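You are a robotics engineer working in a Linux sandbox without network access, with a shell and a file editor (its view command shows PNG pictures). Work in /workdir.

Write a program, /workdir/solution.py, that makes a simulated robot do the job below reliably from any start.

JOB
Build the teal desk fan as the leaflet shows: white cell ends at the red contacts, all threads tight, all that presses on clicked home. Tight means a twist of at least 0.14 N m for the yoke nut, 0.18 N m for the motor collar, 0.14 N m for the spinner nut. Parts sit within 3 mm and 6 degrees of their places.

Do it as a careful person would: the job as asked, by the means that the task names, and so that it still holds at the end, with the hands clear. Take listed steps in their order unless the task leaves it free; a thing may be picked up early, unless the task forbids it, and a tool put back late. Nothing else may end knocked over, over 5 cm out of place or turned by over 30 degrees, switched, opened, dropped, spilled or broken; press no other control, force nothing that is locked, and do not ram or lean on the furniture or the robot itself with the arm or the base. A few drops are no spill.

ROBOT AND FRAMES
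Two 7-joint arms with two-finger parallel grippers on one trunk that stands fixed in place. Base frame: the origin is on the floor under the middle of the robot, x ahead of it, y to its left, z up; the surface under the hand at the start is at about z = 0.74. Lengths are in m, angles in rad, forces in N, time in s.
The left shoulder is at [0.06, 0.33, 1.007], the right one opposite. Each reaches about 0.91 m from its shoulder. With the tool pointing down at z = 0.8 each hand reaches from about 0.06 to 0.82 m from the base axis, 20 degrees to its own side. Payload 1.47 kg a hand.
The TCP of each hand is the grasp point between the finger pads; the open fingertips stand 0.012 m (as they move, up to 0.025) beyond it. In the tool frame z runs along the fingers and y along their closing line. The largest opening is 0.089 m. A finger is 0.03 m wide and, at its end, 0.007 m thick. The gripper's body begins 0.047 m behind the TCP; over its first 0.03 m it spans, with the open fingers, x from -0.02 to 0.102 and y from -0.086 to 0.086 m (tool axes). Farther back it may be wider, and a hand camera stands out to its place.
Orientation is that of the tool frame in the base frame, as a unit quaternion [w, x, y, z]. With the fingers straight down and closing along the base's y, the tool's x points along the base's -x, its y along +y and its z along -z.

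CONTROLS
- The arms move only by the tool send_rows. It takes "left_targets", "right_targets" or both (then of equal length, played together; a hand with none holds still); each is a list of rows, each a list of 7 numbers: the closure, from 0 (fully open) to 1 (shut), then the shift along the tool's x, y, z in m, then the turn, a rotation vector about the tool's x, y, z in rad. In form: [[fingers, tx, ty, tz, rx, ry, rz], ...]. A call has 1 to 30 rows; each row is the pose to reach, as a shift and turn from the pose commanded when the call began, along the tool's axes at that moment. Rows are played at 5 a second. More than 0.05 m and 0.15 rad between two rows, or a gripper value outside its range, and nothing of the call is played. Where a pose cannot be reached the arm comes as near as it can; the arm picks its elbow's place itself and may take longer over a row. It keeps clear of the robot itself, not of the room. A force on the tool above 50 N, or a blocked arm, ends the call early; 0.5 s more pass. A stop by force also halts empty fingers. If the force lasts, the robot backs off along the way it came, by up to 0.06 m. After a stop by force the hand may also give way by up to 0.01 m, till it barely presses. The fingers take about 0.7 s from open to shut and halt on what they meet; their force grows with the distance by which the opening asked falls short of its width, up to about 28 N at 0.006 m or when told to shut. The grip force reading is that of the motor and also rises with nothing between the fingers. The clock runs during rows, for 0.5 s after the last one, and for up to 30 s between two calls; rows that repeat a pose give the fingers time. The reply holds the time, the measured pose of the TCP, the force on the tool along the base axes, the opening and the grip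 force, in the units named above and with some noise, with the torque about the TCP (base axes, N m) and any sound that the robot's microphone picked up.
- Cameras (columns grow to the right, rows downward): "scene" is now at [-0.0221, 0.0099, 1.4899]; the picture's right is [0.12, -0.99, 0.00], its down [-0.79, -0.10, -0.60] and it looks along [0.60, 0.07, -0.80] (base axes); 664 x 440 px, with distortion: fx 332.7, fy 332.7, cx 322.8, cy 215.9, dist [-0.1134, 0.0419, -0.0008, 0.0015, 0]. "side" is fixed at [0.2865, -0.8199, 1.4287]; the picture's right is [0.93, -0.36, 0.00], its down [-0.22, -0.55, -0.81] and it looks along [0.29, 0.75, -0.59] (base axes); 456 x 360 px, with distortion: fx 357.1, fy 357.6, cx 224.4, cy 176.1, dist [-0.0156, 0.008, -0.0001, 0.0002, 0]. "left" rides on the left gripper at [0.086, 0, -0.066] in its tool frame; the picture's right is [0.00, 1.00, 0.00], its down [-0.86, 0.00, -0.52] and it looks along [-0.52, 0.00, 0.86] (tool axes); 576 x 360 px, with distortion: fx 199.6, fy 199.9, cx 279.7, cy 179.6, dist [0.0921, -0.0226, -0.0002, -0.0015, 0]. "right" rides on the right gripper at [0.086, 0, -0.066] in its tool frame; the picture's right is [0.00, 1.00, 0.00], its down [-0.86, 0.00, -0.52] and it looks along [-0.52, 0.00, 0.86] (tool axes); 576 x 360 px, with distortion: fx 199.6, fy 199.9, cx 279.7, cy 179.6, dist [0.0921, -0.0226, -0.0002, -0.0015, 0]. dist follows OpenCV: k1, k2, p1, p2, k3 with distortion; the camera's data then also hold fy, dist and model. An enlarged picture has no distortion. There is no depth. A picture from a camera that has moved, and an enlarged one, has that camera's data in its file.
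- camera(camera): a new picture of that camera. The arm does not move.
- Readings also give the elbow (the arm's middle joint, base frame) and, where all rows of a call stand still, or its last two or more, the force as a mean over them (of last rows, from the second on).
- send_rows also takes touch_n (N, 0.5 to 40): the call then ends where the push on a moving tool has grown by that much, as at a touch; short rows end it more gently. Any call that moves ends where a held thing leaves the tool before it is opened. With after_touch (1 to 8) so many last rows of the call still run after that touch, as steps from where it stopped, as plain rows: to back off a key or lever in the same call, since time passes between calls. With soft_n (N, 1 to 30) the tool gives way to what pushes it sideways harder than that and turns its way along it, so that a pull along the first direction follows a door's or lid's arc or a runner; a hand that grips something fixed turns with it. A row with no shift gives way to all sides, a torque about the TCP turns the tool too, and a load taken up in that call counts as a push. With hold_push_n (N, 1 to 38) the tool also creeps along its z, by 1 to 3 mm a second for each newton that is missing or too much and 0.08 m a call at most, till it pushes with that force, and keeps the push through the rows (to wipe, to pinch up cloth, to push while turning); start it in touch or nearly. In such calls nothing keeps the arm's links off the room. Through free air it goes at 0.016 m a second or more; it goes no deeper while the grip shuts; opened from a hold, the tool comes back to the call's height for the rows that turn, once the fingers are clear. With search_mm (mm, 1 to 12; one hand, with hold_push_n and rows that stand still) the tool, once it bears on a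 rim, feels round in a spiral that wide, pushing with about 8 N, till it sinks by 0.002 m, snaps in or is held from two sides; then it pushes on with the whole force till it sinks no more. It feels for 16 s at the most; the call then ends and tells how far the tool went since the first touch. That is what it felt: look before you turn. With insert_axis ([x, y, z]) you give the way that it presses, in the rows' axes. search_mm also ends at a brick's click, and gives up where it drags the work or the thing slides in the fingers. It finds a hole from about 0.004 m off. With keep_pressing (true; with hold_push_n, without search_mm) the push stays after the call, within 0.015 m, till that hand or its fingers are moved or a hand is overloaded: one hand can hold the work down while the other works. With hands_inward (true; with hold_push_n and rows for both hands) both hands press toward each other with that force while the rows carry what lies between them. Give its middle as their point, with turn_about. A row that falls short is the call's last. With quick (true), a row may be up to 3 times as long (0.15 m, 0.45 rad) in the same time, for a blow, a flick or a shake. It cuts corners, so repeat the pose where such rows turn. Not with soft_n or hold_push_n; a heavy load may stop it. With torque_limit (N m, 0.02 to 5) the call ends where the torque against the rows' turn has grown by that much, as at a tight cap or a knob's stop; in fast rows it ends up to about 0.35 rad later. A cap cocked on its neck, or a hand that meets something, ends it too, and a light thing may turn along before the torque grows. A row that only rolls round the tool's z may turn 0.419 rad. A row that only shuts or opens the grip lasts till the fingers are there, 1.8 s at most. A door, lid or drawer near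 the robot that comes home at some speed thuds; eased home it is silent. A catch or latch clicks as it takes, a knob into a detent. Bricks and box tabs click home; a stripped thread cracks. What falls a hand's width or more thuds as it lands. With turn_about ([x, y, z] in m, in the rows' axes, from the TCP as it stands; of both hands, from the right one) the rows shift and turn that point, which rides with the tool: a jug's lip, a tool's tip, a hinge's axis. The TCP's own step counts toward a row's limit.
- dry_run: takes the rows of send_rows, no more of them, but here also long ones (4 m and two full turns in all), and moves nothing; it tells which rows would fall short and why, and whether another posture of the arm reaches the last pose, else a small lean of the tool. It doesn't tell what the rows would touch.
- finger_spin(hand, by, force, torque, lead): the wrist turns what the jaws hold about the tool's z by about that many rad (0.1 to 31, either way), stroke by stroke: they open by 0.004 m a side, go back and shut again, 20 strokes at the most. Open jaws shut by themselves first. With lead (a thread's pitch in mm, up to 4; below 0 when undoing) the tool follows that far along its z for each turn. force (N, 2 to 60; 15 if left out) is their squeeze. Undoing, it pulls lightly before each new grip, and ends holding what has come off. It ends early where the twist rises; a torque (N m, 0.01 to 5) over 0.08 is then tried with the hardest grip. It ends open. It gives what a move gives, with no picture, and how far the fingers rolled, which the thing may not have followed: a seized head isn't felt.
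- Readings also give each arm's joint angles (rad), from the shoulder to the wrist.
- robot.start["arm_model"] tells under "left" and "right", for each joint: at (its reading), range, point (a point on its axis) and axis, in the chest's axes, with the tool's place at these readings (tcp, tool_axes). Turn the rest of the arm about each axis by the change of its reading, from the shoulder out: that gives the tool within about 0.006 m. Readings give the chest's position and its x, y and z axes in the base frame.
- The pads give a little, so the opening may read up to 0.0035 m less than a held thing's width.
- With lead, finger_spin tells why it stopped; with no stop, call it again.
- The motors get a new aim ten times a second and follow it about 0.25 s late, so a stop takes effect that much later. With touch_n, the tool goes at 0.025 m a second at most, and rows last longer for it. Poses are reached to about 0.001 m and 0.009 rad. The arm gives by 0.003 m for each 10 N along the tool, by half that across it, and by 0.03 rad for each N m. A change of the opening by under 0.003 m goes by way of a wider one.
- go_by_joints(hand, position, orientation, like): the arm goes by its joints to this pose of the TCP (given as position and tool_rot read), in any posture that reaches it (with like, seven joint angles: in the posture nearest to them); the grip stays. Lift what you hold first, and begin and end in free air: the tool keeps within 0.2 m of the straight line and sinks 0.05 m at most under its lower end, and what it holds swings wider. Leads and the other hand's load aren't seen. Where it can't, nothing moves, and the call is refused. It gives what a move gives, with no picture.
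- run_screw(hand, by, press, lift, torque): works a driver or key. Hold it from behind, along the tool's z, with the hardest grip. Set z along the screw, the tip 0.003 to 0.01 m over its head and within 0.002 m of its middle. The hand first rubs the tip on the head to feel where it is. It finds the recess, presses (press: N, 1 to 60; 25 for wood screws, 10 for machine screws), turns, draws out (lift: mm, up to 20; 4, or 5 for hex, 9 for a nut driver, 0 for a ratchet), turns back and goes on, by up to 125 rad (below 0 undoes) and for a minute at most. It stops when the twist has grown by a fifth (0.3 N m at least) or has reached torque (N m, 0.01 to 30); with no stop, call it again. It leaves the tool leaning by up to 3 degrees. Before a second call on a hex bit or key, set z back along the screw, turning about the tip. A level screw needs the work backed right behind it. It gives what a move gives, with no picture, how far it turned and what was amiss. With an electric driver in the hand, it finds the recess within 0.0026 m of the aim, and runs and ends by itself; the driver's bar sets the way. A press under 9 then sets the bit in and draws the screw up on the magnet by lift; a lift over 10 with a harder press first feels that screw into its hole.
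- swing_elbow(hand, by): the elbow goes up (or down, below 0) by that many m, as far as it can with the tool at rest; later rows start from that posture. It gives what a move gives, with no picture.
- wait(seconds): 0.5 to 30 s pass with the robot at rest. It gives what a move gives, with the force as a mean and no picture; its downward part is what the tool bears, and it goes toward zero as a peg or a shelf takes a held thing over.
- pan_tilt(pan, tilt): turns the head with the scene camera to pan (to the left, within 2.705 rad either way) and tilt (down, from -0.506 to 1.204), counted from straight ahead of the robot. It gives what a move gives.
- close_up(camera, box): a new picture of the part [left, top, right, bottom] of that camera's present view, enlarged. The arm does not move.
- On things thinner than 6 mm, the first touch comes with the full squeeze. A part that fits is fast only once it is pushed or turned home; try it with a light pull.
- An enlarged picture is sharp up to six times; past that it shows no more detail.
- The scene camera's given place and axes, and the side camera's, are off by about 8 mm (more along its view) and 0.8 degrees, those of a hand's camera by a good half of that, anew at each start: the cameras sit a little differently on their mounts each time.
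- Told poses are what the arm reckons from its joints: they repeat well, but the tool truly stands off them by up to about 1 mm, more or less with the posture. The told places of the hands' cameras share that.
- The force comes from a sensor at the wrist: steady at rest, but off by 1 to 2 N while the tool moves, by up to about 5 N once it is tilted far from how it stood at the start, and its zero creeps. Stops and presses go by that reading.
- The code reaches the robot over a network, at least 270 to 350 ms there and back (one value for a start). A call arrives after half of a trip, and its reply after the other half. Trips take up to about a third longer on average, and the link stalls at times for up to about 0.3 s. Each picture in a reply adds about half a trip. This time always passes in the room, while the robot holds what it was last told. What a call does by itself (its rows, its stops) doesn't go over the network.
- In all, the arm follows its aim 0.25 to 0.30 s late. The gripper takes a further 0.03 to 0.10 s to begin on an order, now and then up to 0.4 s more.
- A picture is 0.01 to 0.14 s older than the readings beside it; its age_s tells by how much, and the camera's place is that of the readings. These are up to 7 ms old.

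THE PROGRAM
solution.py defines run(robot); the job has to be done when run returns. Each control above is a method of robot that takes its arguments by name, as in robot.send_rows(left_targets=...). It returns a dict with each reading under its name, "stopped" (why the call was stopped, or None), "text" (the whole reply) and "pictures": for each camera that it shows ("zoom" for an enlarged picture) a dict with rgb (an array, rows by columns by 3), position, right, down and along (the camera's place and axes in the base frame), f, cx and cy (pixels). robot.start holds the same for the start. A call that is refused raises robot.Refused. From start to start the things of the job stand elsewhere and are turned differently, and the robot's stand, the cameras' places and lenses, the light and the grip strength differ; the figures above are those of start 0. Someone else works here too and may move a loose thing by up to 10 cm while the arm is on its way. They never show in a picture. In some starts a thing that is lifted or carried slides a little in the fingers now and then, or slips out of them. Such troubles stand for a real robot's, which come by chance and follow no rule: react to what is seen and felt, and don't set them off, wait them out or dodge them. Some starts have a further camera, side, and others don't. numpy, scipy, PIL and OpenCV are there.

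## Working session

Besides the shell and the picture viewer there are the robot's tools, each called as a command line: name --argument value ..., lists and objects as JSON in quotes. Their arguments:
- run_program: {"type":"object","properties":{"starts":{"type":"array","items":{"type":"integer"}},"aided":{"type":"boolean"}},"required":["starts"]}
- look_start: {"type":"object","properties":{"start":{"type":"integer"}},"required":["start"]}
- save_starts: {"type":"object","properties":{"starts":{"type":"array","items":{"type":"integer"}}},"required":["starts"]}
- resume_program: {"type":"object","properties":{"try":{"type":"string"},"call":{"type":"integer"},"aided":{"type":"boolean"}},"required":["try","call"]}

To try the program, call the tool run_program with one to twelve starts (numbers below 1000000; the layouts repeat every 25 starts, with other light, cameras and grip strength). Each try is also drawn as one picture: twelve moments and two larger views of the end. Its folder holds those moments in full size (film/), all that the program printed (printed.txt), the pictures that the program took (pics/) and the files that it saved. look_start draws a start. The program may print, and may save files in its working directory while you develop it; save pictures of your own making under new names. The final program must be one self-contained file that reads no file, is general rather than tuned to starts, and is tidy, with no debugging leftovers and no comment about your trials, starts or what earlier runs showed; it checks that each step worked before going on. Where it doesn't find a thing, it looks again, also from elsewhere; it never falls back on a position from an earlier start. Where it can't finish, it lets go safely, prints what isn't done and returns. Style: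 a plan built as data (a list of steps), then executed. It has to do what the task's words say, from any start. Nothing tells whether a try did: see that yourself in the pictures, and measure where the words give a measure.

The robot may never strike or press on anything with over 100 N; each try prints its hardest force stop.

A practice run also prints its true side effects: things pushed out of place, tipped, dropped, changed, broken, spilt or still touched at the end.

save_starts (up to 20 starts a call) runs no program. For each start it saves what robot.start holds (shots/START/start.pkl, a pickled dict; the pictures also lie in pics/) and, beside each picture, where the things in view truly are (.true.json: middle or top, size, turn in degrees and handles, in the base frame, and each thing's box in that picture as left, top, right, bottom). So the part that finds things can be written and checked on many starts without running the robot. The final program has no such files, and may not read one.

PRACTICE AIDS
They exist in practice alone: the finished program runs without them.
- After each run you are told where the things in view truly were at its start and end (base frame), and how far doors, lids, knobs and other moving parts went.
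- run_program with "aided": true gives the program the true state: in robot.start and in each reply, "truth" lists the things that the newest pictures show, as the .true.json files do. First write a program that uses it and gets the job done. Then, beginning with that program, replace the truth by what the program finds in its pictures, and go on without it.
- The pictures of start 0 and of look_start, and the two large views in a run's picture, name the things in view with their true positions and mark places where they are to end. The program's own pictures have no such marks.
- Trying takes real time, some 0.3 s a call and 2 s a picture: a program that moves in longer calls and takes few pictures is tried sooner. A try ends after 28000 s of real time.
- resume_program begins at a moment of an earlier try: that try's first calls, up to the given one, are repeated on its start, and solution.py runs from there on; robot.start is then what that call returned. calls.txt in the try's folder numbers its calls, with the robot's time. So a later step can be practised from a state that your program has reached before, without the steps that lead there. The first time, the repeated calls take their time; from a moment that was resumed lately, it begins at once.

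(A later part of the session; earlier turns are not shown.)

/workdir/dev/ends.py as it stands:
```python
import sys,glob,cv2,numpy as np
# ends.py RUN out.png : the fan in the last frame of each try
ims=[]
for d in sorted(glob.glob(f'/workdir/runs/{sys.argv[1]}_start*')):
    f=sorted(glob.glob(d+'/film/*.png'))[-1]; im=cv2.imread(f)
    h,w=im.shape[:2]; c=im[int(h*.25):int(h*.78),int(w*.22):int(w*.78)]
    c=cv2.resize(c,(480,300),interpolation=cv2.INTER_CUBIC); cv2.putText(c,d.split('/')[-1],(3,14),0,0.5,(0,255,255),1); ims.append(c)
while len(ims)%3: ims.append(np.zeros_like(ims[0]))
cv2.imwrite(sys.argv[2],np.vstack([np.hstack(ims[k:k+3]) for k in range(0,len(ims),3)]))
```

```bash
cd /workdir; cat src/world.py; cat dev/tfind.py; cat dev/ck.py
```

```text
# --------------------------------------------------------------------------
# What is where, and how much room the hands have
# --------------------------------------------------------------------------

STOCK = dict(base=BASE, shell=SHELL, drum=DRUM, grille=GRILLE, yoke=YOKE, impeller=IMPELLER,
             cell1=CELL, cell2=CELL, rack=RACK, board=BOARD, collar=COLLAR, motor=MOTOR, spinner=SPINNER,
             nut=NUT, knob1=KNOB, knob2=KNOB, cap=CAP, weight1=WEIGHT, weight2=WEIGHT, clip1=CLIP, clip2=CLIP)
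FAR = 0.04


@dataclass(eq=False)
class Part:
    """A thing on the bench. It is aslant if it does not lie on the mat, and unsure if it may lie any way up.

    pixel is where the survey saw it; cones hold what had changed on the bench when it went missing;
    mistaken are places at which it has seemed to lie since then.
    """
    name: str
    shape: Shape
    pose: np.ndarray = None
    doubt: float = 0.0
    fitted: bool = False
    pixel: np.ndarray = None
    last_seen: np.ndarray = None
    aslant: bool = False
    fallen: bool = False
    unsure: bool = False
    searches: int = 0
    cones: tuple = ()
    mistaken: tuple = ()

    def lose(self, near=None):
        self.last_seen = self.middle if near is None else near
        self.pose = self.pixel = None
        self.fitted = self.aslant = self.fallen = self.unsure = False
        self.searches = 0

    def dismiss(self):
        """Drops a sighting that has not held up."""
        self.mistaken += (self.middle,)
        self.lose()

    def ruled_out(self, T):
        """The first search after a mistake passes over the places of mistakes."""
        return not self.searches and any(norm(apply(T, self.shape.middle) - place) < 8 * MM for place in self.mistaken)

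    @property
    def middle(self):
        return apply(self.pose, self.shape.middle)


def bounds(shape, T, margin=0.0):
    """The corners of a box round a shape."""
    low, high = shape.corners.min(0) - margin, shape.corners.max(0) + margin
    return apply(T, list(itertools.product(*zip(low, high))))


class World:
    def __init__(self):
        self.parts = {name: Part(name, shape) for name, shape in STOCK.items()}
        self.leaflet = Part("leaflet", LEAFLET, doubt=0.015)
        self.bench, self.taken = None, []

    def standing(self, but=()):
        """Everything whose place is known."""
        return [part for part in (self.leaflet, *self.parts.values()) if part.pose is not None and part not in but]

    def loose(self):
        return [part for part in self.standing() if not part.fitted and part.shape not in (LEAFLET, RACK)]

    def seen_from_afar(self):
        return [part for part in self.standing() if part.pixel is not None]

    def fan(self):
        return [part for part in self.standing() if part.fitted]

    def move_fan(self, part, T):
        """Notes that the fan stands so that this part of it is at T."""
        change = T @ inv(part.pose)
        for other in self.fan():
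            other.pose = change @ other.pose

    def on_rack(self, T):
        """Whether a cell at T overlaps the rack."""
        rack = self.parts["rack"].pose
        axis = apply(T, [(x * MM, 0, 0) for x in (-22, 0, 22)])
        return rack is not None and np.all(np.abs(apply(inv(rack), axis)[:, :2]) < RACK.corners.max(0)[:2], 1).any()

    def kit(self, part):
        """A part, and what may be as close to the fingers as it is: for a cell, the rack and what lies in that."""
        if part.shape is not CELL:
            return {part}
        return {part, self.parts["rack"], *(other for other in self.loose() if other.shape is CELL and other.aslant)}

    def places(self, step, beyond=0.0):
        """A grid over the part of the bench on which things may lie, and beyond it over the next bench."""
        xy = np.mgrid[-0.39:0.37:step, -0.58 - beyond:0.58:step].reshape(2, -1).T
        return apply(self.bench, np.c_[xy, np.zeros(len(xy))])

    def nooks(self, shape, floor, step):
        """Places over a grid on the bench for the middle of a part that rests on or against other things."""
        cloud = np.vstack([apply(thing.pose, thing.shape.cloud) for thing in self.standing([self.leaflet])])
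        places = np.vstack([floor + UP * rise for rise in np.arange(5 * MM, cloud[:, 2].max() + shape.radius - TABLE_Z, step)])
        return places[np.isfinite(cKDTree(cloud).query(places, distance_upper_bound=shape.radius)[0])]

    def possible(self, shape, T):
        """Whether a shape at T keeps fairly clear of the bench and of the known things."""
        for thing in self.standing():
            if norm(thing.middle - apply(T, shape.middle)) < thing.shape.radius + shape.radius:
                there = inv(thing.pose) @ T
                if max(thing.shape.holds(apply(there, shape.core)).mean(), shape.holds(apply(inv(there), thing.shape.core)).mean()) > 0.25:
                    return False
        return lowest(shape, T) > TABLE_Z - shape.radius / 7

    def gaps(self, T, boxes, but=(), mirrored=False):
        """How far boxes (in the frame T) are from each thing that is near."""
        back, near = inv(T), {}
        parts = self.standing(but)
        fold = (lambda points: np.c_[points[:, 0], np.abs(points[:, 1]), points[:, 2]]) if mirrored else np.asarray
        rough = box_distance(boxes, fold(apply(back, [part.middle for part in parts])))
        for part, distance in zip(parts, rough):
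            if distance < part.shape.radius + FAR:
                near[part] = box_distance(boxes, fold(apply(back @ part.pose, part.shape.cloud))).min() - part.doubt
        return near

    def room(self, arm, T, gap, but=(), load=None, joints=None):
        """The room round a hand at T, with its arm and what it carries, by thing; None stands for the furniture."""
        near = self.gaps(T, hand_boxes(round(gap, 3)), but, mirrored=True)
        joints = arm.solve(T) if joints is None else joints
        if joints is None:
            return {None: -1.0}
        _, elbow, wrist = arm.links(joints)
        limb, outline = np.linspace(elbow, wrist, 6), hand_corners(T, gap)
        walls = [(BENCH.corners.max(0)[:2] - apply(inv(self.bench), points)[:, :2]).min() - thick
                 for points, thick in ((outline, 0.0), (limb, 0.065))]
        near[None] = min(*walls, limb[:, 2].min() - TABLE_Z - 0.07, outline[:, 2].min() - TABLE_Z + 2 * MM)
        for part in self.standing(but):
            if np.linalg.norm(limb - part.middle, axis=1).min() < part.shape.radius + 0.1:
                cloud = apply(part.pose, part.shape.cloud[::3])
                near[part] = min(near.get(part, FAR), np.linalg.norm(cloud - limb[:, None], axis=2).min() - 0.065)
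        if load is not None:
            shape, hold = load
            box = np.array([[shape.corners.min(0), shape.corners.max(0)]])
            for part, distance in self.gaps(T @ hold, box, but).items():
                near[part] = min(near.get(part, FAR), distance)
            near[None] = min(near[None], bounds(shape, T @ hold)[:, 2].min() - TABLE_Z)
        return near

    def least_room(self, *arguments, **options):
        return min(FAR, *self.room(*arguments, **options).values())

    def free_floor(self, places, but=()):
        """For each place on the bench, how far the nearest thing or edge is."""
        free = (BENCH.corners.max(0)[:2] - np.abs(apply(inv(self.bench), places)[:, :2])).min(1)
        for part in self.standing(but):
            tree = cKDTree(apply(part.pose, part.shape.cloud)[:, :2])
            free = np.minimum(free, tree.query(places[:, :2])[0] - part.doubt)
        for place in self.taken:
            free = np.minimum(free, np.linalg.norm(places - place, axis=1) - 0.05)
        return free
import sys,time
args=sys.argv[1:]
from ck import *
import ck
CASES=dict(pos=['025_start53/024','025_start56/120','025_start59/048','025_start59/079','025_start60/057','025_start60/069','025_start60/094'],
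 neg=['025_start54/060','025_start54/079','025_start54/089','025_start54/107','025_start54/118','025_start54/131','025_start54/143','025_start54/151','025_start51/020','025_start60/055','025_start60/089','025_start56/115'])
NEAR={'025_start53/024':(0.48,-0.05,0.76),'025_start56/120':(0.40,-0.05,0.87),'025_start59/048':(0.34,0.1,0.78),'025_start59/079':(0.43,0.06,0.83),
'025_start60/057':(0.31,0.03,0.755),'025_start60/069':(0.31,0.03,0.755),'025_start60/094':(0.31,0.03,0.755)}
class Tube:
    def __init__(s,at,r): s.eye=np.array([-0.02,0,1.49]); s.ray=(np.array(at)-s.eye)/norm(np.array(at)-s.eye); s.r=r
    def within(s,p,rise=0): return p[np.linalg.norm(np.cross(p+UP*rise-s.eye,s.ray),axis=1)<s.r]
def loadviews(case):
    run,n=case.split('/')
    DEV['robot']=None
    world,(name,centre,radius,*cone),ds=Loader(open(f'/workdir/runs/{run}/fits/{n}_views.pkl','rb')).load()
    pics=[]
    for d in ds:
        t=d['told']
        p=Picture(dict(rgb=d['rgb'],position=t[:3,3],right=t[:3,0],down=t[:3,1],along=t[:3,2],f=d['f'],cx=d['centre'][0],cy=d['centre'][1]),inv(t)@d['camera'],d['cast'])
        p.screen(fingers_shape(0.091),d['fingers']); pics.append(p)
    eyes=Eyes.__new__(Eyes); eyes.world=world; eyes.landmarks=[]
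    for q in world.parts.values(): q.pixel=None
    eyes.cone=cone[0] if cone else Cone(); world.parts[name].pose=None
    return eyes,world.parts[name],pics,centre,radius
if __name__=='__main__':
    tiles=[]
    for case in sum((CASES.get(a,[a]) for a in args[1:]),[]):
        eyes,part,pics,centre,radius=loadviews(case)
        print('==',case,part.name,radius); t=time.time()
        best=[]
        def tr(*a):
            print('  ',*[round(x,2) if isinstance(x,float) else x for x in a if not isinstance(x,(Fit,Picture,Shape))]) if a[0]=='on things' else 0
            if a[0]=='on things': best.append(next(x for x in a if isinstance(x,Fit)))
        ck.trace=tr
        if hasattr(eyes,'look_over'): eyes.look_over(pics[0],centre,radius)
        where=eyes.cone
        if case in NEAR:
            where=Tube(NEAR[case],part.shape.radius+0.012)
        ok=eyes.on_things(part,pics,centre,radius,where)
        if ok: Saver(open(f'/tmp/w_{case.replace("/","_")}.pkl','wb')).dump((eyes.world,part.name))
        print('  ->',ok,round(time.time()-t,1),'s')
        im=pics[0].rgb[...,::-1].astype(np.uint8).copy()
        if best: draw(im,pics[0],part.shape,best[0].pose,(0,255,255) if ok else (255,0,255))
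        f=f'/tmp/tf_{case.replace("/","_")}.jpg'; cv2.imwrite(f,im); tiles.append(f)
    os.system(f'python /workdir/dev/mont.py /tmp/{args[0]}.jpg 4 0.7 '+' '.join(tiles))
import sys,os,pickle
sys.path.insert(0,'/workdir/dev')
FILES=('geom','shape','parts','picture','detect','arm','world','eyes','grips','handler','builder')
os.makedirs('/tmp/ck',exist_ok=True); os.chdir('/tmp/ck')
for f in FILES: exec(compile(open(f'/workdir/src/{f}.py').read(),f'/workdir/src/{f}.py','exec'))
exec(open('/workdir/dev/hooks.py').read().replace('__CONFIG__','{}'))
from show import mont,lab
def trace(*a): print(*[round(x,3) if isinstance(x,float) else x for x in a if not isinstance(x,(Fit,Picture,Shape))])
def load(path):
    DEV['robot']=None
    b=Builder.__new__(Builder)
    b.__dict__.update(Loader(open('/workdir/runs/'+path,'rb')).load()[0]); DEV['builder']=b; b.__dict__.setdefault('balked',[])
    return b
def loadfit(path):
    d=pickle.load(open('/workdir/runs/'+path,'rb'))
    t=d['told']
    p=Picture(dict(rgb=d['rgb'],position=t[:3,3],right=t[:3,0],down=t[:3,1],along=t[:3,2],f=d['f'],cx=d['centre'][0],cy=d['centre'][1]),inv(t)@d['camera'],d['cast'])
    for n,T in d['screens']:
        if n: p.screen(globals()[n],T)
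        else: p.screen(fingers_shape(round(min(d['arms'],key=lambda a:norm(a[0][:3,3]-T[:3,3]))[1],3)),T)
    return p,d
def draw(im,pic,shape,T,col=(0,255,255),k=1,off=(0,0)):
    ev=EdgeView(shape,pic,inv(pic.camera)@T)
    for p in pic.project(apply(T,ev.points)):
        q=((p-off+0.5)*k-0.5)*16; cv2.circle(im,(int(q[0]),int(q[1])),10,col,-1,cv2.LINE_AA,4)
```

```bash
cd /workdir; cat src/detect.py
```

```text
# --------------------------------------------------------------------------
# Searching pictures for shapes by their colours and edges
# --------------------------------------------------------------------------

COLOURS = ("mat", "teal", "lime", "light", "grey", "dark", "purple", "orange", "red")
SLANTS = 8
FULL, UNKNOWN = 250, 75


def chroma(rgb):
    logs = np.log(rgb + 8.0)
    return logs[..., 1] - logs[..., 0], logs[..., 2] - logs[..., 1]


def colour_cast(rgb):
    """How much too blue a camera shows the green mat."""
    green, blue = chroma(cv2.GaussianBlur(np.asarray(rgb, np.float32), (0, 0), 1.5))
    mat = (green > 0.4) & (blue < 0.05)
    return float(np.median((blue + 0.1 * green)[mat])) + 0.085 if mat.sum() > 500 else 0.0


def colour_maps(rgb, cast):
    """How much each pixel looks like each of the colours, in their order."""
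    green, blue = chroma(rgb)
    blue -= cast
    value = rgb[..., 1]
    usual = float(np.median(value[green > 0.2])) if np.mean(green > 0.2) > 0.02 else 90.0
    nearby = cv2.resize(cv2.medianBlur(value[::6, ::6].astype(np.uint8), 11), value.shape[::-1])
    neutral = ramp(np.abs(green), 0.3, 0.14) * ramp(np.abs(blue), 0.35, 0.2)
    yield np.maximum(ramp(green, 0.0, 0.15) * ramp(blue + 0.1 * green, 0.04, -0.02), UNKNOWN / FULL)
    yield ramp(green, 0.08, 0.25) * ramp(blue + 0.1 * green, -0.06, -0.01)
    yield ramp(green, 0.0, 0.1) * ramp(blue + 0.25 * green, 0.03, -0.06)
    yield neutral * ramp(value / usual, 0.7, 1.25)
    yield neutral
    yield neutral * ramp(value / np.maximum(usual, nearby), 2.0, 1.1)
    yield ramp(blue - green, 0.15, 0.45) * ramp(blue, 0.05, 0.2)
    yield ramp(blue, -0.2, -0.4) * ramp(green, 0.15, 0.0)
    yield ramp(green, -0.05, -0.3) * ramp(np.abs(blue), 0.35, 0.2)


def edge_maps(rgb):
    """How much each pixel looks like an edge of each slant."""
    xx = xy = yy = 0
    for channel in cv2.split(rgb):
        root = cv2.GaussianBlur(np.sqrt(np.maximum(channel, 0)), (0, 0), 0.7)
        across, down = (cv2.Sobel(root, cv2.CV_32F, *axis, scale=1 / 8) for axis in ((1, 0), (0, 1)))
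        xx, xy, yy = xx + across * across, xy + across * down, yy + down * down
    for k in range(SLANTS):
        s, c = math.sin(k * math.pi / SLANTS), math.cos(k * math.pi / SLANTS)
        square = np.maximum(s * s * xx - 2 * s * c * xy + c * c * yy, 0)
        strength = np.maximum(np.sqrt(square) - np.sqrt(np.maximum(xx + yy - square, 0)), 0) ** 2
        yield cv2.blur(cv2.dilate(strength / (strength + 0.04), np.ones((2, 2))), (2, 2), anchor=(0, 0))


def shrinkage(tolerance, grain):
    return 2 ** (max(0, round(2 * math.log2(tolerance / grain))) / 2)


def clues(picture, shrink):
    """Maps of how much each pixel looks like each colour and each slant of edge, at a coarser size."""
    if shrink not in picture.clues:
        small = cv2.resize(picture.rgb, None, fx=1 / shrink, fy=1 / shrink, interpolation=cv2.INTER_AREA)
        layers = itertools.chain(colour_maps(cv2.GaussianBlur(small, (0, 0), 0.6), picture.cast), edge_maps(small))
        maps = np.array([np.pad(np.uint8(layer * FULL + 0.5), 1, constant_values=UNKNOWN) for layer in layers])
        picture.clues[shrink] = maps, 0
    maps, known = picture.clues[shrink]
    if known != len(picture.screens):
        taken = np.pad(cv2.resize(picture.taken, (maps.shape[2] - 2, maps.shape[1] - 2), interpolation=cv2.INTER_AREA), 1)
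        if picture.cluttered:
            maps[COLOURS.index("mat"), cv2.dilate(taken, np.ones((3, 3))) > 0] = FULL
        else:
            maps[:, taken > 0] = UNKNOWN
        picture.clues[shrink] = maps, len(picture.screens)
    return maps


@functools.lru_cache(maxsize=4000)
def probes(shape, eye, up, tolerance):
    """Points on and round a shape as seen from an eye, what each should look like, and its weight."""
    eye, rng = shape.middle + np.array(eye), np.random.default_rng(0)
    spacing = max(1.5 * tolerance, shape.radius / 14)
    points, ways, out, trust = seen_edges(shape.solids, eye, spacing, up != (0, 0, 1))
    rows = [np.c_[points, ways, np.full(len(trust), -1), np.outer(trust / trust.sum(), [1, 0, 0])]]
    patches = {}
    for solid in (solid for solid in shape.solids if solid.colour):
        skin, normals, flank = solid.skin(spacing)
        area = np.sum(normals * (eye - skin), 1) * ~(solid.mirror & (normals @ up < 0.75)) * np.where(flank, 0.6, 1.0)
        colour = "grey" if solid.mirror and norm(eye - shape.middle) < 0.4 else solid.colour
        patches.setdefault(colour, []).append(np.c_[skin + 0.1 * MM * normals, area][area > 0])
    sight = (points - eye) / np.linalg.norm(points - eye, axis=1, keepdims=True)
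    aside = np.cross(ways, sight)
    aside *= (np.sign(np.sum(aside * out, 1)) / (np.linalg.norm(aside, axis=1) + 1e-9))[:, None]
    patches["mat"] = [np.c_[points + (2 * tolerance + MM) * aside + 2 * shape.radius * sight, trust]]
    for colour, patch in patches.items():
        patch = np.vstack(patch)
        patch = patch[rng.permutation(len(patch))[:160]]
        patch = patch[~hidden_by(shape.solids, patch[:, :3], eye)][:60]
        if colour == "mat":
            patch[:, :3] += 2 * shape.radius * (eye - patch[:, :3]) / np.linalg.norm(eye - patch[:, :3], axis=1, keepdims=True)
        weight = patch[:, 3] / max(patch[:, 3].sum(), 1e-9) * len(patch) ** 0.5
        rows.append(np.c_[patch[:, :3], np.tile([0, 0, 0, COLOURS.index(colour)], (len(patch), 1)),
                          np.outer(weight, [0, 0, 1] if colour == "mat" else [0, 1, 0])])
    rows = np.vstack(rows)
    return rows[:, :3], rows[:, 3:6], rows[:, 6].astype(int), rows[:, 7:] / np.maximum(rows[:, 7:].sum(0), 1e-9)


def likeness(shape, picture, T, shifts, tolerance):
    """For the shape at T and each shift: how well its edges, its colours and the mat round it show."""
    middle, back = apply(T, shape.middle), inv(picture.camera)
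    eye = apply(inv(T), picture.camera[:3, 3]) - shape.middle
    distance = 1.3 ** round(math.log(norm(eye), 1.3))
    eye = np.round(eye / norm(eye) * 8) / 8 * distance
    points, ways, layers, weights = probes(shape, tuple(eye), tuple(T[2, :3].round() + 0), tolerance)
    shrink = shrinkage(tolerance, picture.grain(middle))
    maps = clues(picture, shrink)
    points = apply(back @ T, points)
    way = picture.pixels(points + 1e-4 * ways @ (back @ T)[:3, :3].T) - picture.pixels(points)
    slant = np.rint(np.arctan2(way[:, 1], way[:, 0]) / math.pi * SLANTS).astype(int) % SLANTS
    layers = np.where(layers < 0, len(COLOURS) + slant, layers).astype(np.int32)
    shifts = (shifts @ back[:3, :3].T).astype(np.float32)
    x, y, z = (points[:, k].astype(np.float32) + shifts[:, k, None] for k in range(3))
    scale = np.float32(picture.f / shrink) / z
    centre = ((picture.centre + 0.5) / shrink + 1).tolist()
    columns = np.clip(x * scale + centre[0], 0, maps.shape[2] - 1).astype(np.int32)
    rows = np.clip(y * scale + centre[1], 0, maps.shape[1] - 1).astype(np.int32)
    return np.float32(maps.ravel()[(layers * maps.shape[1] + rows) * maps.shape[2] + columns]) @ np.float32(weights / FULL)


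def merit(marks):
    edges, colours, mat = np.moveaxis(marks, -1, 0)
    return (edges + 0.02) ** 0.5 * (colours + 0.02) ** 0.5 * (0.5 + 0.5 * mat)


def coarseness(shape):
    return float(np.clip(shape.radius / 20, 1.25 * MM, 8 * MM))


def search(shape, picture, places, rest=np.eye(4), yaws=None, keep=3, tolerance=None):
    """The likeliest poses of a shape at the given places, best first. rest is how it lies at yaw 0."""
    tolerance = tolerance or coarseness(shape)
    if yaws is None:
        period = shape.period if abs(rest[2, 2]) > 0.99 else 2 * math.pi
        yaws = np.linspace(0, period, max(1, round(period * shape.radius / tolerance / 2.5)), endpoint=False)
    found = []
    tiles = np.round((places[:, :2] - places[:, :2].mean(0)) / 0.16)
    for tile in np.unique(tiles, axis=0):
        batch = places[np.all(tiles == tile, 1)]
        centre = batch.mean(0)
        for yaw in yaws:
            T = flat(*centre, yaw) @ rest
            merits = merit(likeness(shape, picture, T, batch - centre, tolerance))
            for _ in range(keep):
                k = np.argmax(merits)
                found.append((merits[k], shifted(T, batch[k] - centre)))
                merits[np.linalg.norm(batch - batch[k], axis=1) < 4 * tolerance] = 0
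    best = []
    for _, T in sorted(found, key=lambda item: -item[0]):
        near = [other for other in best if norm(apply(T, shape.middle) - apply(other, shape.middle)) < 6 * tolerance]
        apart = [abs(wrap(norm(rotvec(inv(other) @ T)), shape.period or 1e-6)) * shape.radius for other in near]
        if min(apart, default=1.0) > 6 * tolerance and (len(near) < 2 or len(places) == 1):
            best.append(T)
        if len(best) == keep:
            break
    return best


def polish(shape, picture, T):
    """Fits a pose that a search has given, and scores it."""
    tolerance, spread = coarseness(shape), on_level(shape, T=T)
    if picture.grain(T[:3, 3]) < tolerance / 2:
        tolerance = max(tolerance / 2.5, 0.7 * MM)
        turns = np.linspace(-3, 3, 7) * 1.5 * tolerance / shape.radius if spread[5] else [0.0]
        middle = apply(T, shape.middle)
        T = search(shape, picture, grid(middle, 4 * tolerance, tolerance), shifted(T, -middle), turns, 1, tolerance)[0]
    result = fit(shape, [picture], T, spread, 2.5 * tolerance)
    if shape is DRUM and tilt_of(T) < 0.1:
        poses = search(shape.key, picture, result.pose[None, :3, 3], keep=5, tolerance=tolerance)
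        turned = [fit(shape.key, [picture], T, on_level(shape, 0.5 * MM), 2 * tolerance) for T in poses]
        T = max(turned, key=lambda other: other.agreement).pose
        result = fit(shape, [picture], T, spread, tolerance)
    result.score = score(shape, picture, result)
    return result


def score(shape, picture, result):
    tolerance = max(coarseness(shape) / 2.5, 0.7 * MM, picture.grain(result.pose[:3, 3]))
    marks = likeness(shape, picture, result.pose, np.zeros((1, 3)), tolerance)[0]
    return float(merit(np.r_[(marks[0] + result.agreement * result.share ** 0.5) / 2, marks[1:]]))


def hollowness(shape, picture, T):
    """How much the picture speaks for (above 0) or against the underside that it would show of the shape at T."""
    ray = picture.camera[:3, 3] - T[:3, 3]
    if shape not in UNDERSIDES or T[:3, 2] @ ray > -0.3 * norm(ray):
        return 0.0
    *rings, height = UNDERSIDES[shape]
    colours = (sample(picture.smooth, picture.project(apply(T, np.c_[ring, np.full(len(ring), height)] * MM))[None]) for ring in rings)
    inner, outer = (np.percentile(colour[0], 15, axis=0) + 5 for colour in colours)
    return 1.5 * (0.8 - np.clip(min(inner / outer), 0.55, 1))


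def end_for_end(shape, T, eye):
    """The pose on the bench that looks like T, but with the ends changed round."""
    centre = shape.solids[0].corners.mean(0) if shape is NUT else shape.middle
    T, ray = T @ pose(centre, (math.pi, 0, 0)) @ pose(-centre), eye - apply(T, centre)
    return shifted(T, ray / ray[2] * (TABLE_Z - lowest(shape, T)))


def promising(shape, picture, places, rest=np.eye(4)):
    """Those places at which the picture shows some edges and enough of the shape's main colour."""
    grain = picture.grain(places.mean(0))
    shrink = shrinkage(coarseness(shape), grain)
    maps = clues(picture, shrink)
    width = 1 + 2 * int(0.8 * shape.radius / grain / shrink)
    pixels = picture.project(places + apply(rest, shape.middle))
    worth = picture.shows(pixels)
    names = {solid.colour for solid in shape.solids} if picture.cluttered else {shape.solids[shape is BOARD].colour}
    colour = maps[[name in names for name in COLOURS] + [False] * SLANTS].max(0)
    for layer in (np.float32(colour) / FULL, (np.float32(maps[len(COLOURS):].max(0)) / FULL) ** 3):
        amount = cv2.blur(layer * (layer > (UNKNOWN + 2) / FULL), (width, width))
        columns, rows = np.clip((pixels + 0.5) / shrink + 1, 0, np.array(amount.shape[::-1]) - 1).astype(int).T
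        worth &= amount[rows, columns] > 0.04
    return places[worth]


def sightings(shape, picture, places, rest=np.eye(4), keep=4):
    """Scored fits of a shape at the most likely of the given places, best first."""
    places = promising(shape, picture, places, rest)
    poses = search(shape, picture, places, rest, keep=keep) if len(places) else []
    return sorted((polish(shape, picture, T) for T in poses), key=lambda result: -result.score)


def attitudes(shape):
    """The ways in which a fallen part may be turned about its middle, 0.3 rad apart."""
    def angles(span, scale=1.0):
        return np.linspace(0, span, max(1, round(span * scale / 0.3)), endpoint=False)

    for tilt in np.arange(0, math.pi if shape in TOPPLED else 0.7, 0.3):
        for way, spin in itertools.product(angles(2 * math.pi, math.sin(tilt)), angles(shape.period)):
            T = flat(yaw=way) @ pose(rotvec=(0, tilt, 0)) @ flat(yaw=spin - way) @ pose(-shape.middle)
            if shape is not CELL or abs(T[2, 1]) < 0.08:
                yield T


def fit_freely(shape, pictures, T, reach):
    """Fits a part's height and slant, too, to pictures taken at different places, and scores the result."""
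    spread = (0.01, 0.01, 0.01, 0.0 if shape is CELL else 0.2, 0.2, 0.2 if shape.period else 0.0)
    result = fit(shape, pictures, T, spread, reach, T @ pose(shape.middle))
    result.score = float(np.mean([score(shape, picture, result) for picture in pictures]))
    return result


def rating(shape, pictures, T, shifts, tolerance):
    """How much all pictures look like the shape at T with each shift; not at all where it sinks into the bench."""
    ratings = np.float32(lowest(shape, T) + shifts[:, 2] > TABLE_Z - tolerance)
    for picture in pictures if ratings.any() else ():
        ratings[ratings > 0] *= merit(likeness(shape, picture, T, shifts[ratings > 0], tolerance))
    return ratings


def home_in(shape, pictures, T, tolerance):
    """Shifts and turns a pose step by step to where the pictures look most like the shape; gives its rating, too."""
    steps = np.mgrid[-1:2, -1:2, -1:2].reshape(3, -1).T * 0.7 * tolerance
    turns = [np.zeros(3)] + [axis * k for axis in np.eye(3)[shape is CELL:2 + bool(shape.period)] for k in BOTH]
    for _ in range(6):
        poses = [T @ pose(shape.middle, turn * tolerance / shape.radius) @ pose(-shape.middle) for turn in turns]
        ratings = np.array([rating(shape, pictures, other, steps, tolerance) for other in poses])
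        turn, step = np.unravel_index(np.argmax(ratings), ratings.shape)
        T = shifted(poses[turn], steps[step])
        if not turn and not steps[step].any():
            break
    return ratings.max(), T


def distinct(shape, rated, apart, keep, possible):
    """The best of some rated poses that are possible and differ from each other."""
    marks, best = [shape.middle, shape.middle + UP * shape.radius, shape.middle + (shape.radius * bool(shape.period), 0, 0)], []
    for _, T in sorted(rated, key=lambda item: -item[0]):
        alike = np.array([apply(like, marks) for like in likenesses(shape, T)[:5 if shape.period else 1]])
        if all(np.linalg.norm(alike - apply(other, marks), axis=2).max(1).min() > apart for other in best) and possible(T):
            best.append(T)
        if len(best) == keep:
            break
    return best


def search_freely(shape, pictures, places, tolerance, possible):
    """Scored fits of a shape that is turned any way, with its middle near one of the places, best first."""
    for picture in pictures:
        places = promising(shape, picture, places, pose(-shape.middle)) if len(places) else places
    rated, tiles = [], np.round((places[:, :2] - places[:, :2].min(0, initial=9)) // 0.08)
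    for tile, attitude in itertools.product(np.unique(tiles, axis=0), attitudes(shape)):
        batch = places[np.all(tiles == tile, 1)]
        ratings = rating(shape, pictures, shifted(attitude, batch.mean(0)), batch - batch.mean(0), tolerance)
        rated.append((ratings.max(), shifted(attitude, batch[np.argmax(ratings)])))
    for keep in (60, 40, 15):
        rated = [home_in(shape, pictures, T, tolerance) for T in distinct(shape, rated, 3 * tolerance, keep, possible)]
        tolerance = max(tolerance / 2, MM)
    fits = [fit_freely(shape, pictures, T, 3 * MM) for T in distinct(shape, rated, 2 * MM, 10, possible)]
    fits = [fit_freely(shape, pictures, result.pose, 1.5 * MM) for result in fits]
    return sorted((result for result in fits if possible(result.pose)), key=lambda result: -result.score - result.agreement)
```

```bash
cd /workdir/runs/039_start145; cat printed.txt | head -50; grep -n -E "TROUBLE|on mat|on things|candidates|VIEWS|triangulate|STEP|step" log.txt | cut -c1-230 | tail -75
```

```text
base: the shell has slipped out of the fingers
weight: the weight1 is not where it was seen
clip: the clip2 has slipped out of the fingers
clip: the clip2 does not lie as it seemed to
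clip: the clip2 cannot be reached
clip: the clip2 does not lie as it seemed to
clip: the clip1 has slipped out of the fingers
clip: the clip2 cannot be reached
clip: the clip2 cannot be reached
clip: the clip2 cannot be reached
clip: the clip2 cannot be reached
clip: the clip2 cannot be reached
clip: the clip2 cannot be reached
clip: the clip2 cannot be reached
clip: the clip2 cannot be reached
clip: the clip2 cannot be reached
clip: the clip2 cannot be reached
clip: the clip2 cannot be reached
clip: the clip2 cannot be reached
clip: the clip2 cannot be reached
clip: the clip2 cannot be reached
clip: the clip2 cannot be reached
clip: the clip2 cannot be reached
clip: the clip2 cannot be reached
clip: the clip2 cannot be reached
clip: the clip2 cannot be reached
clip: the clip2 cannot be reached
Not done: clip, motor, motor collar, impeller, spinner nut, yoke square on the shell, grille, cap.
calls 934 real 2811 cpu 475
552:[742 1419s] VIEWS clip2 [ 0.57 -0.46  0.75] 0.07 #289
553:[746 1424s] VIEWS clip2 [ 0.87 -0.02  0.77] 0.36 #290
557:[746 1424s] on mat clip2 0.68 0.76 [ 0.86 -0.25  0.75] 0.00 #294
559:[746 1424s] on mat clip2 0.65 0.74 [0.85 0.12 0.75] 0.00 #296
561:[746 1424s] on mat clip2 0.64 0.76 [0.85 0.01 0.75] 3.14 #298
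563:[746 1424s] on things clip2 0.64 0.61 0.76 [ 0.81 -0.27  0.76] 0.87 #300
564:[751 1446s] VIEWS clip2 [0.85 0.34 0.76] 0.06 #301
565:[751 1446s] on mat clip2 0.28 0.47 [0.85 0.33 0.75] 0.00 #302
566:[751 1446s] on mat clip2 0.27 0.49 [0.83 0.33 0.75] 0.00 #303
567:[751 1446s] on mat clip2 0.29 0.53 [0.87 0.34 0.75] 3.14 #304
568:[751 1446s] on things clip2 0.69 0.51 1.00 [0.83 0.34 0.77] 1.50 #305
569:[756 1464s] VIEWS clip2 [0.95 0.11 0.75] 0.08 #306
570:[761 1473s] VIEWS clip2 [0.94 0.21 0.75] 0.08 #307
571:[761 1473s] on mat clip2 0.46 0.32 [0.92 0.21 0.75] 0.00 #308
572:[761 1473s] on mat clip2 0.42 0.29 [0.91 0.21 0.75] 0.00 #309
573:[761 1473s] on mat clip2 0.40 0.17 [0.9  0.21 0.75] 0.00 #310
574:[765 1478s] VIEWS clip2 [0.83 0.45 0.77] 0.07 #311
576:[765 1478s] on mat clip2 0.36 0.37 [0.82 0.46 0.75] 0.00 #313
577:[765 1478s] on mat clip2 0.35 0.29 [0.83 0.46 0.75] 0.00 #314
578:[765 1478s] on mat clip2 0.33 0.41 [0.81 0.46 0.75] 0.00 #315
579:[765 1478s] on things clip2 0.80 0.65 1.00 [0.83 0.44 0.77] 1.78 #316
581:[771 1494s] triangulate clip2 0.40 [827.07 449.47 772.15] 1.78 #318
582:[772 1496s] TROUBLE the clip2 does not lie as it seemed to  
584:[780 1499s] candidates clip2 [(0.62, array([ 1.02, -0.32,  0.75])), (0.6, array([ 1.01, -0.31,  0.75])), (0.6, array([ 0.51, -0.45,  0.75]))] 
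585:[784 1512s] VIEWS clip2 [0.83 0.45 0.77] 0.07 #320
587:[784 1512s] on mat clip2 0.35 0.32 [0.81 0.46 0.75] 0.00 #322
588:[784 1512s] on mat clip2 0.34 0.36 [0.83 0.46 0.75] 0.00 #323
589:[784 1512s] on mat clip2 0.32 0.22 [0.82 0.46 0.75] 0.00 #324
590:[784 1512s] on things clip2 0.69 0.61 0.97 [0.82 0.43 0.77] 0.28 #325
591:[788 1521s] VIEWS clip2 [0.85 0.34 0.76] 0.06 #326
592:[788 1521s] on mat clip2 0.29 0.39 [0.86 0.33 0.75] 0.00 #327
593:[788 1521s] on mat clip2 0.29 0.43 [0.84 0.33 0.75] 0.00 #328
594:[788 1521s] on mat clip2 0.27 0.53 [0.83 0.33 0.75] 0.00 #329
595:[788 1521s] on things clip2 0.66 0.45 0.89 [0.83 0.34 0.76] 1.67 #330
596:[792 1530s] VIEWS clip2 [0.83 0.23 0.75] 0.04 #331
597:[792 1530s] on mat clip2 0.39 0.18 [0.85 0.22 0.75] 0.00 #332
598:[792 1530s] on mat clip2 0.38 0.19 [0.85 0.22 0.75] 0.00 #333
599:[792 1530s] on mat clip2 0.40 0.30 [0.85 0.21 0.75] 1.57 #334
600:[796 1534s] VIEWS clip2 [0.94 0.21 0.75] 0.08 #335
601:[796 1534s] on mat clip2 0.45 0.31 [0.92 0.21 0.75] 0.00 #336
602:[796 1534s] on mat clip2 0.40 0.21 [0.9  0.21 0.75] 0.00 #337
603:[796 1534s] on mat clip2 0.44 0.40 [0.92 0.23 0.75] 3.14 #338
604:[801 1544s] VIEWS clip2 [0.95 0.11 0.75] 0.08 #339
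605:[806 1552s] VIEWS clip2 [0.83 0.07 0.75] 0.14 #340
608:[806 1552s] on mat clip2 0.70 0.69 [0.85 0.16 0.76] 1.57 #343
610:[806 1552s] on mat clip2 0.65 0.58 [0.85 0.12 0.75] 1.57 #345
620:[830 1597s] TROUBLE the clip1 has slipped out of the fingers  
622:[839 1601s] candidates clip1 [(0.61, array([ 1.02, -0.32,  0.75])), (0.6, array([ 1.01, -0.31,  0.75])), (0.62, array([ 0.65, -0.37,  0.76]))] 
623:[843 1615s] VIEWS clip1 [0.45 0.05 0.83] 0.08 #353
624:[843 1615s] on mat clip1 0.67 0.66 [0.49 0.07 0.75] 0.00 #354
626:[843 1615s] on mat clip1 0.62 0.41 [0.5  0.06 0.75] 0.00 #356
627:[843 1615s] on mat clip1 0.67 0.54 [0.5  0.07 0.76] 1.57 #357
629:[843 1615s] on things clip1 0.77 0.77 0.83 [0.49 0.07 0.75] 0.06 #359
630:[848 1633s] triangulate clip1 0.69 [493.28  70.06 739.44] 0.04 #360
655:[893 1701s] === STEP 15 clip 
658:[896 1705s] TROUBLE the clip2 cannot be reached  
661:[898 1705s] TROUBLE the clip2 cannot be reached  
664:[900 1705s] TROUBLE the clip2 cannot be reached  
667:[902 1705s] TROUBLE the clip2 cannot be reached  
670:[904 1705s] TROUBLE the clip2 cannot be reached  
673:[906 1705s] TROUBLE the clip2 cannot be reached  
676:[908 1705s] TROUBLE the clip2 cannot be reached  
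679:[910 1705s] TROUBLE the clip2 cannot be reached  
682:[912 1705s] TROUBLE the clip2 cannot be reached  
685:[914 1705s] TROUBLE the clip2 cannot be reached  
688:[916 1705s] TROUBLE the clip2 cannot be reached  
691:[918 1705s] TROUBLE the clip2 cannot be reached  
694:[920 1705s] TROUBLE the clip2 cannot be reached  
697:[922 1705s] TROUBLE the clip2 cannot be reached  
700:[924 1705s] TROUBLE the clip2 cannot be reached  
703:[926 1705s] TROUBLE the clip2 cannot be reached  
706:[928 1705s] TROUBLE the clip2 cannot be reached  
709:[930 1705s] TROUBLE the clip2 cannot be reached  
712:[932 1705s] TROUBLE the clip2 cannot be reached  
715:[934 1705s] TROUBLE the clip2 cannot be reached  
```

```bash
cd /workdir; python dev/ends.py 039 /workdir/v/ends.png 2>&1 | tail -3; ls runs/039_start145 runs/039_start150
```

```text
runs/039_start145:
calls.txt
ck_0.pkl
ck_1.pkl
ck_10.pkl
ck_11.pkl
ck_12.pkl
ck_13.pkl
ck_14.pkl
ck_15.pkl
ck_2.pkl
ck_3.pkl
ck_4.pkl
ck_5.pkl
ck_6.pkl
ck_7.pkl
ck_8.pkl
ck_9.pkl
ck_99.pkl
film
film.png
fits
log.txt
pics
printed.txt
replies.txt
solution.py

runs/039_start150:
calls.txt
ck_0.pkl
ck_1.pkl
ck_10.pkl
ck_11.pkl
ck_12.pkl
ck_13.pkl
ck_14.pkl
ck_15.pkl
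ck_16.pkl
ck_2.pkl
ck_3.pkl
ck_4.pkl
ck_5.pkl
ck_6.pkl
ck_7.pkl
ck_8.pkl
ck_9.pkl
ck_99.pkl
film
film.png
fits
log.txt
pics
printed.txt
replies.txt
solution.py
```

View /workdir/v/ends.png

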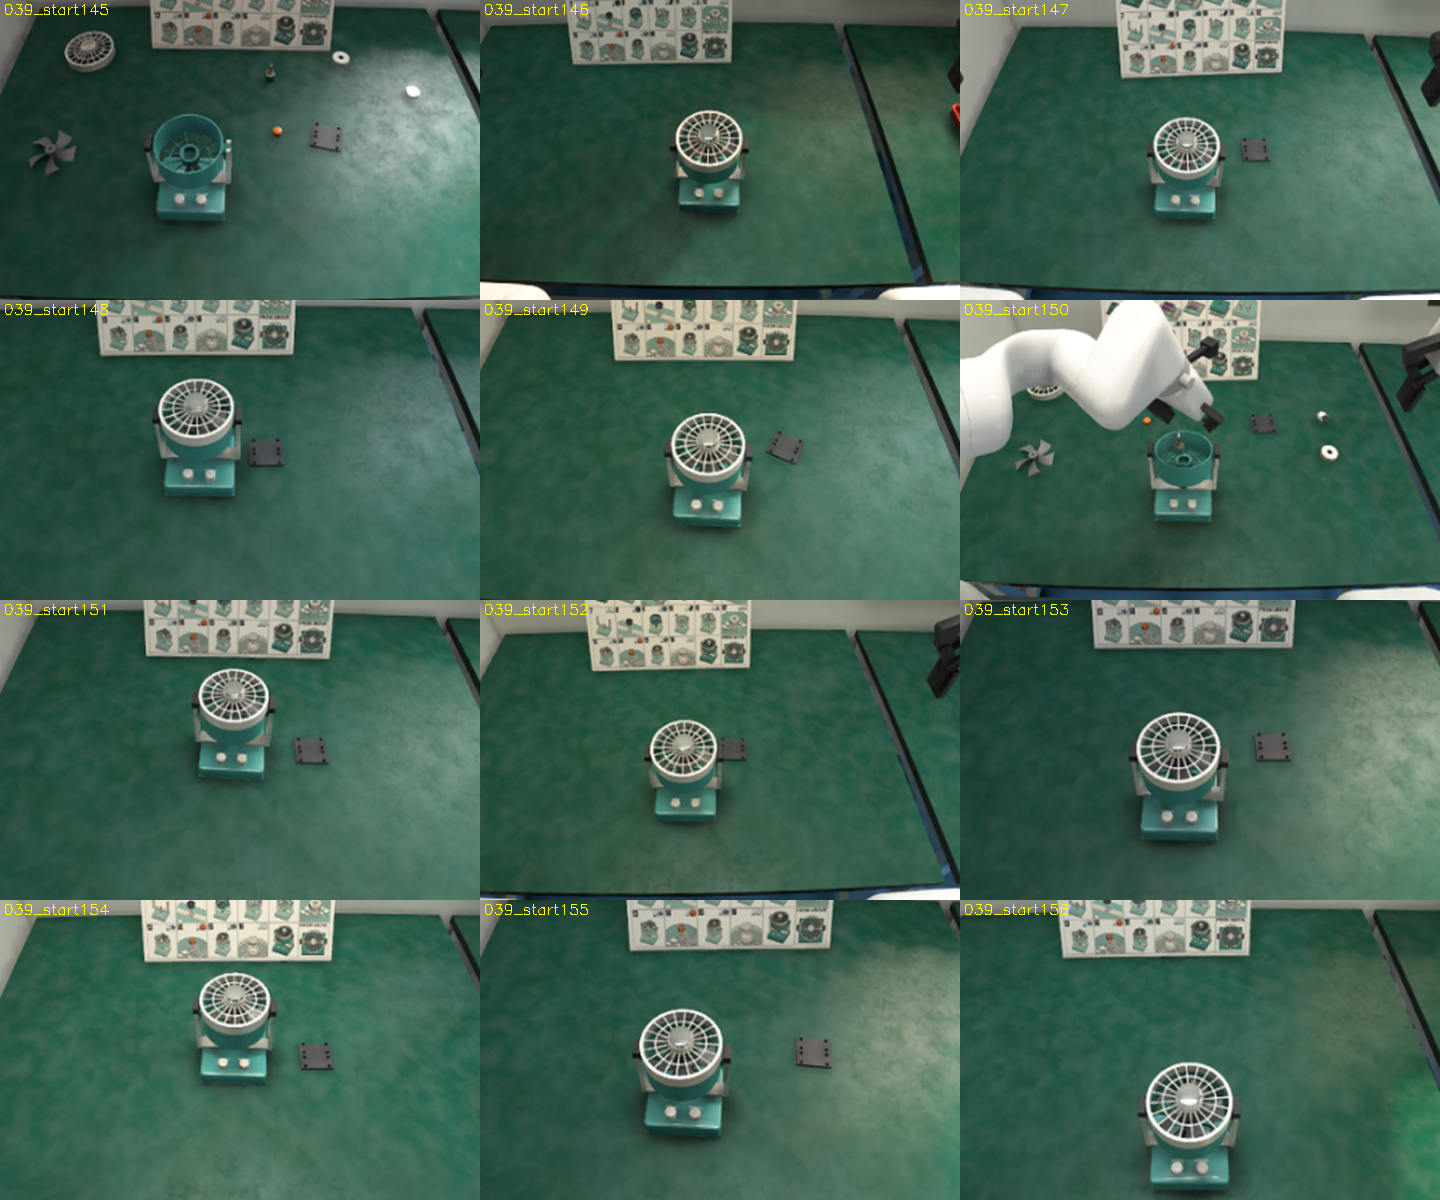

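```bash
cd /workdir/runs/039_start145; grep -n -E "TROUBLE|on mat|on things|candidates|VIEWS|triangulate|STEP|spot clip2" log.txt | cut -c1-200 | awk -F: '$1>380 && $1<553' | grep -v "on mat clip2 0.[1-5]" | head -90; sed -n 606,612p log.txt | cut -c1-200
```

```text
381:[518 898s] VIEWS clip2 [0.85 0.34 0.76] 0.06 #122
385:[518 898s] on things clip2 0.59 0.49 1.00 [0.83 0.35 0.78] 1.80 #126
386:[523 917s] VIEWS clip2 [ 0.57 -0.46  0.75] 0.07 #127
387:[527 923s] VIEWS clip2 [ 0.78 -0.74  0.75] 0.10 #128
388:[532 932s] VIEWS clip2 [0.85 0.34 0.76] 0.06 #129
392:[532 932s] on things clip2 0.70 0.52 0.99 [0.83 0.34 0.76] 1.81 #133
393:[537 949s] VIEWS clip2 [ 0.57 -0.46  0.75] 0.07 #134
395:[541 954s] VIEWS clip2 [ 0.78 -0.74  0.75] 0.10 #136
396:[546 963s] VIEWS clip2 [0.84 0.04 0.75] 0.05 #137
400:[551 973s] VIEWS clip2 [ 0.51 -0.45  0.75] 0.05 #141
401:[555 978s] VIEWS clip2 [ 0.65 -0.37  0.76] 0.05 #142
403:[560 988s] VIEWS clip2 [0.42 0.16 0.74] 0.12 #144
404:[560 988s] on mat clip2 0.90 0.80 [0.5  0.11 0.75] 0.00 #145
405:[560 988s] spot clip2 0.20 #146
406:[560 988s] on mat clip2 0.87 0.73 [0.5  0.11 0.75] 3.14 #147
407:[560 988s] spot clip2 0.21 #148
408:[560 988s] on mat clip2 0.73 0.50 [0.5  0.11 0.75] 1.57 #149
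409:[560 988s] spot clip2 0.21 #150
410:[560 988s] on things clip2 0.71 0.81 1.00 [0.5  0.11 0.75] 2.99 #151
411:[565 1025s] triangulate clip2 0.41 [493.96 107.8  753.79] 2.98 #152
412:[566 1027s] TROUBLE the clip2 does not lie as it seemed to  
414:[574 1030s] candidates clip2 [(0.6, array([ 0.51, -0.45,  0.75])), (0.57, array([ 0.84, -0.06,  0.75])), (0.57, array([ 0.84, -0.04,  0.75]))] 
415:[578 1044s] VIEWS clip2 [0.83 0.07 0.75] 0.14 #154
418:[578 1044s] on mat clip2 0.69 0.61 [0.84 0.14 0.75] 1.57 #157
419:[578 1044s] spot clip2 0.56 #158
420:[578 1044s] on mat clip2 0.67 0.63 [0.84 0.19 0.75] 1.57 #159
421:[578 1044s] spot clip2 0.60 #160
422:[578 1044s] on mat clip2 0.65 0.70 [0.84 0.08 0.75] 3.14 #161
423:[578 1044s] spot clip2 0.60 #162
424:[582 1052s] VIEWS clip2 [0.83 0.23 0.75] 0.04 #163
428:[586 1057s] VIEWS clip2 [0.85 0.34 0.76] 0.06 #167
432:[586 1057s] on things clip2 0.68 0.50 0.97 [0.84 0.35 0.76] 2.93 #171
433:[591 1076s] VIEWS clip2 [ 0.83 -0.17  0.75] 0.05 #172
439:[596 1084s] VIEWS clip2 [0.94 0.21 0.75] 0.08 #178
443:[601 1094s] VIEWS clip2 [0.95 0.11 0.75] 0.08 #182
444:[605 1099s] VIEWS clip2 [ 0.57 -0.46  0.75] 0.07 #183
445:[609 1105s] VIEWS clip2 [ 0.78 -0.74  0.75] 0.10 #184
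446:[613 1109s] VIEWS clip2 [ 0.78 -0.75  0.75] 0.10 #185
447:[618 1118s] VIEWS clip2 [0.83 0.07 0.75] 0.14 #186
450:[618 1118s] on mat clip2 0.60 0.58 [0.84 0.11 0.75] 3.14 #189
451:[618 1118s] spot clip2 0.59 #190
453:[622 1125s] VIEWS clip2 [0.83 0.23 0.75] 0.04 #192
457:[626 1130s] VIEWS clip2 [0.85 0.34 0.76] 0.06 #196
461:[626 1130s] on things clip2 0.56 0.46 0.92 [0.83 0.36 0.76] 1.68 #200
462:[631 1148s] VIEWS clip2 [ 0.83 -0.17  0.75] 0.05 #201
467:[636 1157s] VIEWS clip2 [0.94 0.21 0.75] 0.08 #206
471:[641 1167s] VIEWS clip2 [0.95 0.11 0.75] 0.08 #210
472:[645 1173s] VIEWS clip2 [ 0.57 -0.46  0.75] 0.07 #211
473:[649 1178s] VIEWS clip2 [ 0.78 -0.74  0.75] 0.10 #212
474:[653 1182s] VIEWS clip2 [ 0.78 -0.75  0.75] 0.10 #213
475:[658 1192s] VIEWS clip2 [0.83 0.07 0.75] 0.14 #214
478:[658 1192s] on mat clip2 0.61 0.52 [0.85 0.11 0.75] 0.00 #217
479:[658 1192s] spot clip2 0.60 #218
480:[658 1192s] on mat clip2 0.62 0.70 [0.85 0.11 0.75] 3.14 #219
481:[658 1192s] spot clip2 0.60 #220
483:[662 1199s] VIEWS clip2 [0.83 0.23 0.75] 0.04 #222
487:[666 1206s] VIEWS clip2 [0.85 0.34 0.76] 0.06 #226
491:[666 1206s] on things clip2 0.70 0.58 1.00 [0.83 0.34 0.76] 1.81 #230
492:[671 1224s] VIEWS clip2 [ 0.83 -0.17  0.75] 0.05 #231
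496:[676 1234s] VIEWS clip2 [0.94 0.21 0.75] 0.08 #235
500:[681 1243s] VIEWS clip2 [0.95 0.11 0.75] 0.08 #239
501:[685 1250s] VIEWS clip2 [ 0.57 -0.46  0.75] 0.07 #240
503:[689 1255s] VIEWS clip2 [ 0.78 -0.74  0.75] 0.10 #242
504:[693 1259s] VIEWS clip2 [ 0.78 -0.75  0.75] 0.10 #243
505:[697 1265s] VIEWS clip2 [ 0.51 -0.45  0.75] 0.05 #244
506:[701 1272s] VIEWS clip2 [ 0.84 -0.06  0.75] 0.05 #245
508:[701 1272s] on mat clip2 0.63 0.59 [ 0.85 -0.04  0.75] 0.00 #247
509:[701 1272s] spot clip2 0.50 #248
512:[701 1272s] on things clip2 0.58 0.34 1.00 [ 0.78 -0.09  0.76] 1.64 #251
513:[705 1282s] VIEWS clip2 [ 0.84 -0.04  0.75] 0.05 #252
514:[705 1282s] on mat clip2 0.66 0.67 [0.86 0.01 0.75] 0.00 #253
515:[705 1282s] spot clip2 0.47 #254
516:[705 1282s] on mat clip2 0.65 0.68 [0.86 0.   0.75] 3.14 #255
517:[705 1282s] spot clip2 0.50 #256
519:[710 1291s] VIEWS clip2 [0.5  0.11 0.74] 0.12 #258
520:[710 1291s] on mat clip2 0.90 0.79 [0.5  0.11 0.75] 0.00 #259
521:[710 1291s] on mat clip2 0.90 0.78 [0.5  0.11 0.75] 3.14 #260
522:[710 1291s] on mat clip2 0.80 0.60 [0.5  0.11 0.75] 1.57 #261
523:[710 1291s] on things clip2 0.69 0.51 1.00 [0.42 0.01 0.8 ] 1.23 #262
524:[714 1325s] VIEWS clip2 [0.41 0.08 0.74] 0.12 #263
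528:[714 1325s] on things clip2 0.66 1.00 0.21 [0.41 0.   0.76] 1.17 #267
530:[716 1358s] TROUBLE the clip2 cannot be reached  
532:[723 1358s] candidates clip2 [(0.61, array([ 1.02, -0.32,  0.75])), (0.59, array([ 1.01, -0.31,  0.75])), (0.57, array([ 0.51, -0.45,  0.75]))] 
533:[727 1390s] VIEWS clip2 [0.83 0.07 0.75] 0.14 #270
536:[727 1390s] on mat clip2 0.66 0.59 [0.85 0.16 0.76] 1.57 #273
537:[727 1390s] spot clip2 0.59 #274
538:[727 1390s] on mat clip2 0.65 0.61 [0.85 0.12 0.75] 1.57 #275
539:[727 1390s] spot clip2 0.57 #276
540:[727 1390s] on mat clip2 0.65 0.66 [0.85 0.17 0.75] 1.57 #277
541:[727 1390s] spot clip2 0.58 #278
[806 1552s] spot motor 0.85 #341
[806 1552s] spot clip1 0.90 #342
[806 1552s] on mat clip2 0.70 0.69 [0.85 0.16 0.76] 1.57 #343
[806 1552s] spot clip2 0.60 #344
[806 1552s] on mat clip2 0.65 0.58 [0.85 0.12 0.75] 1.57 #345
[806 1552s] spot clip2 0.61 #346
[809 1561s] spot clip1 0.94 #347
```

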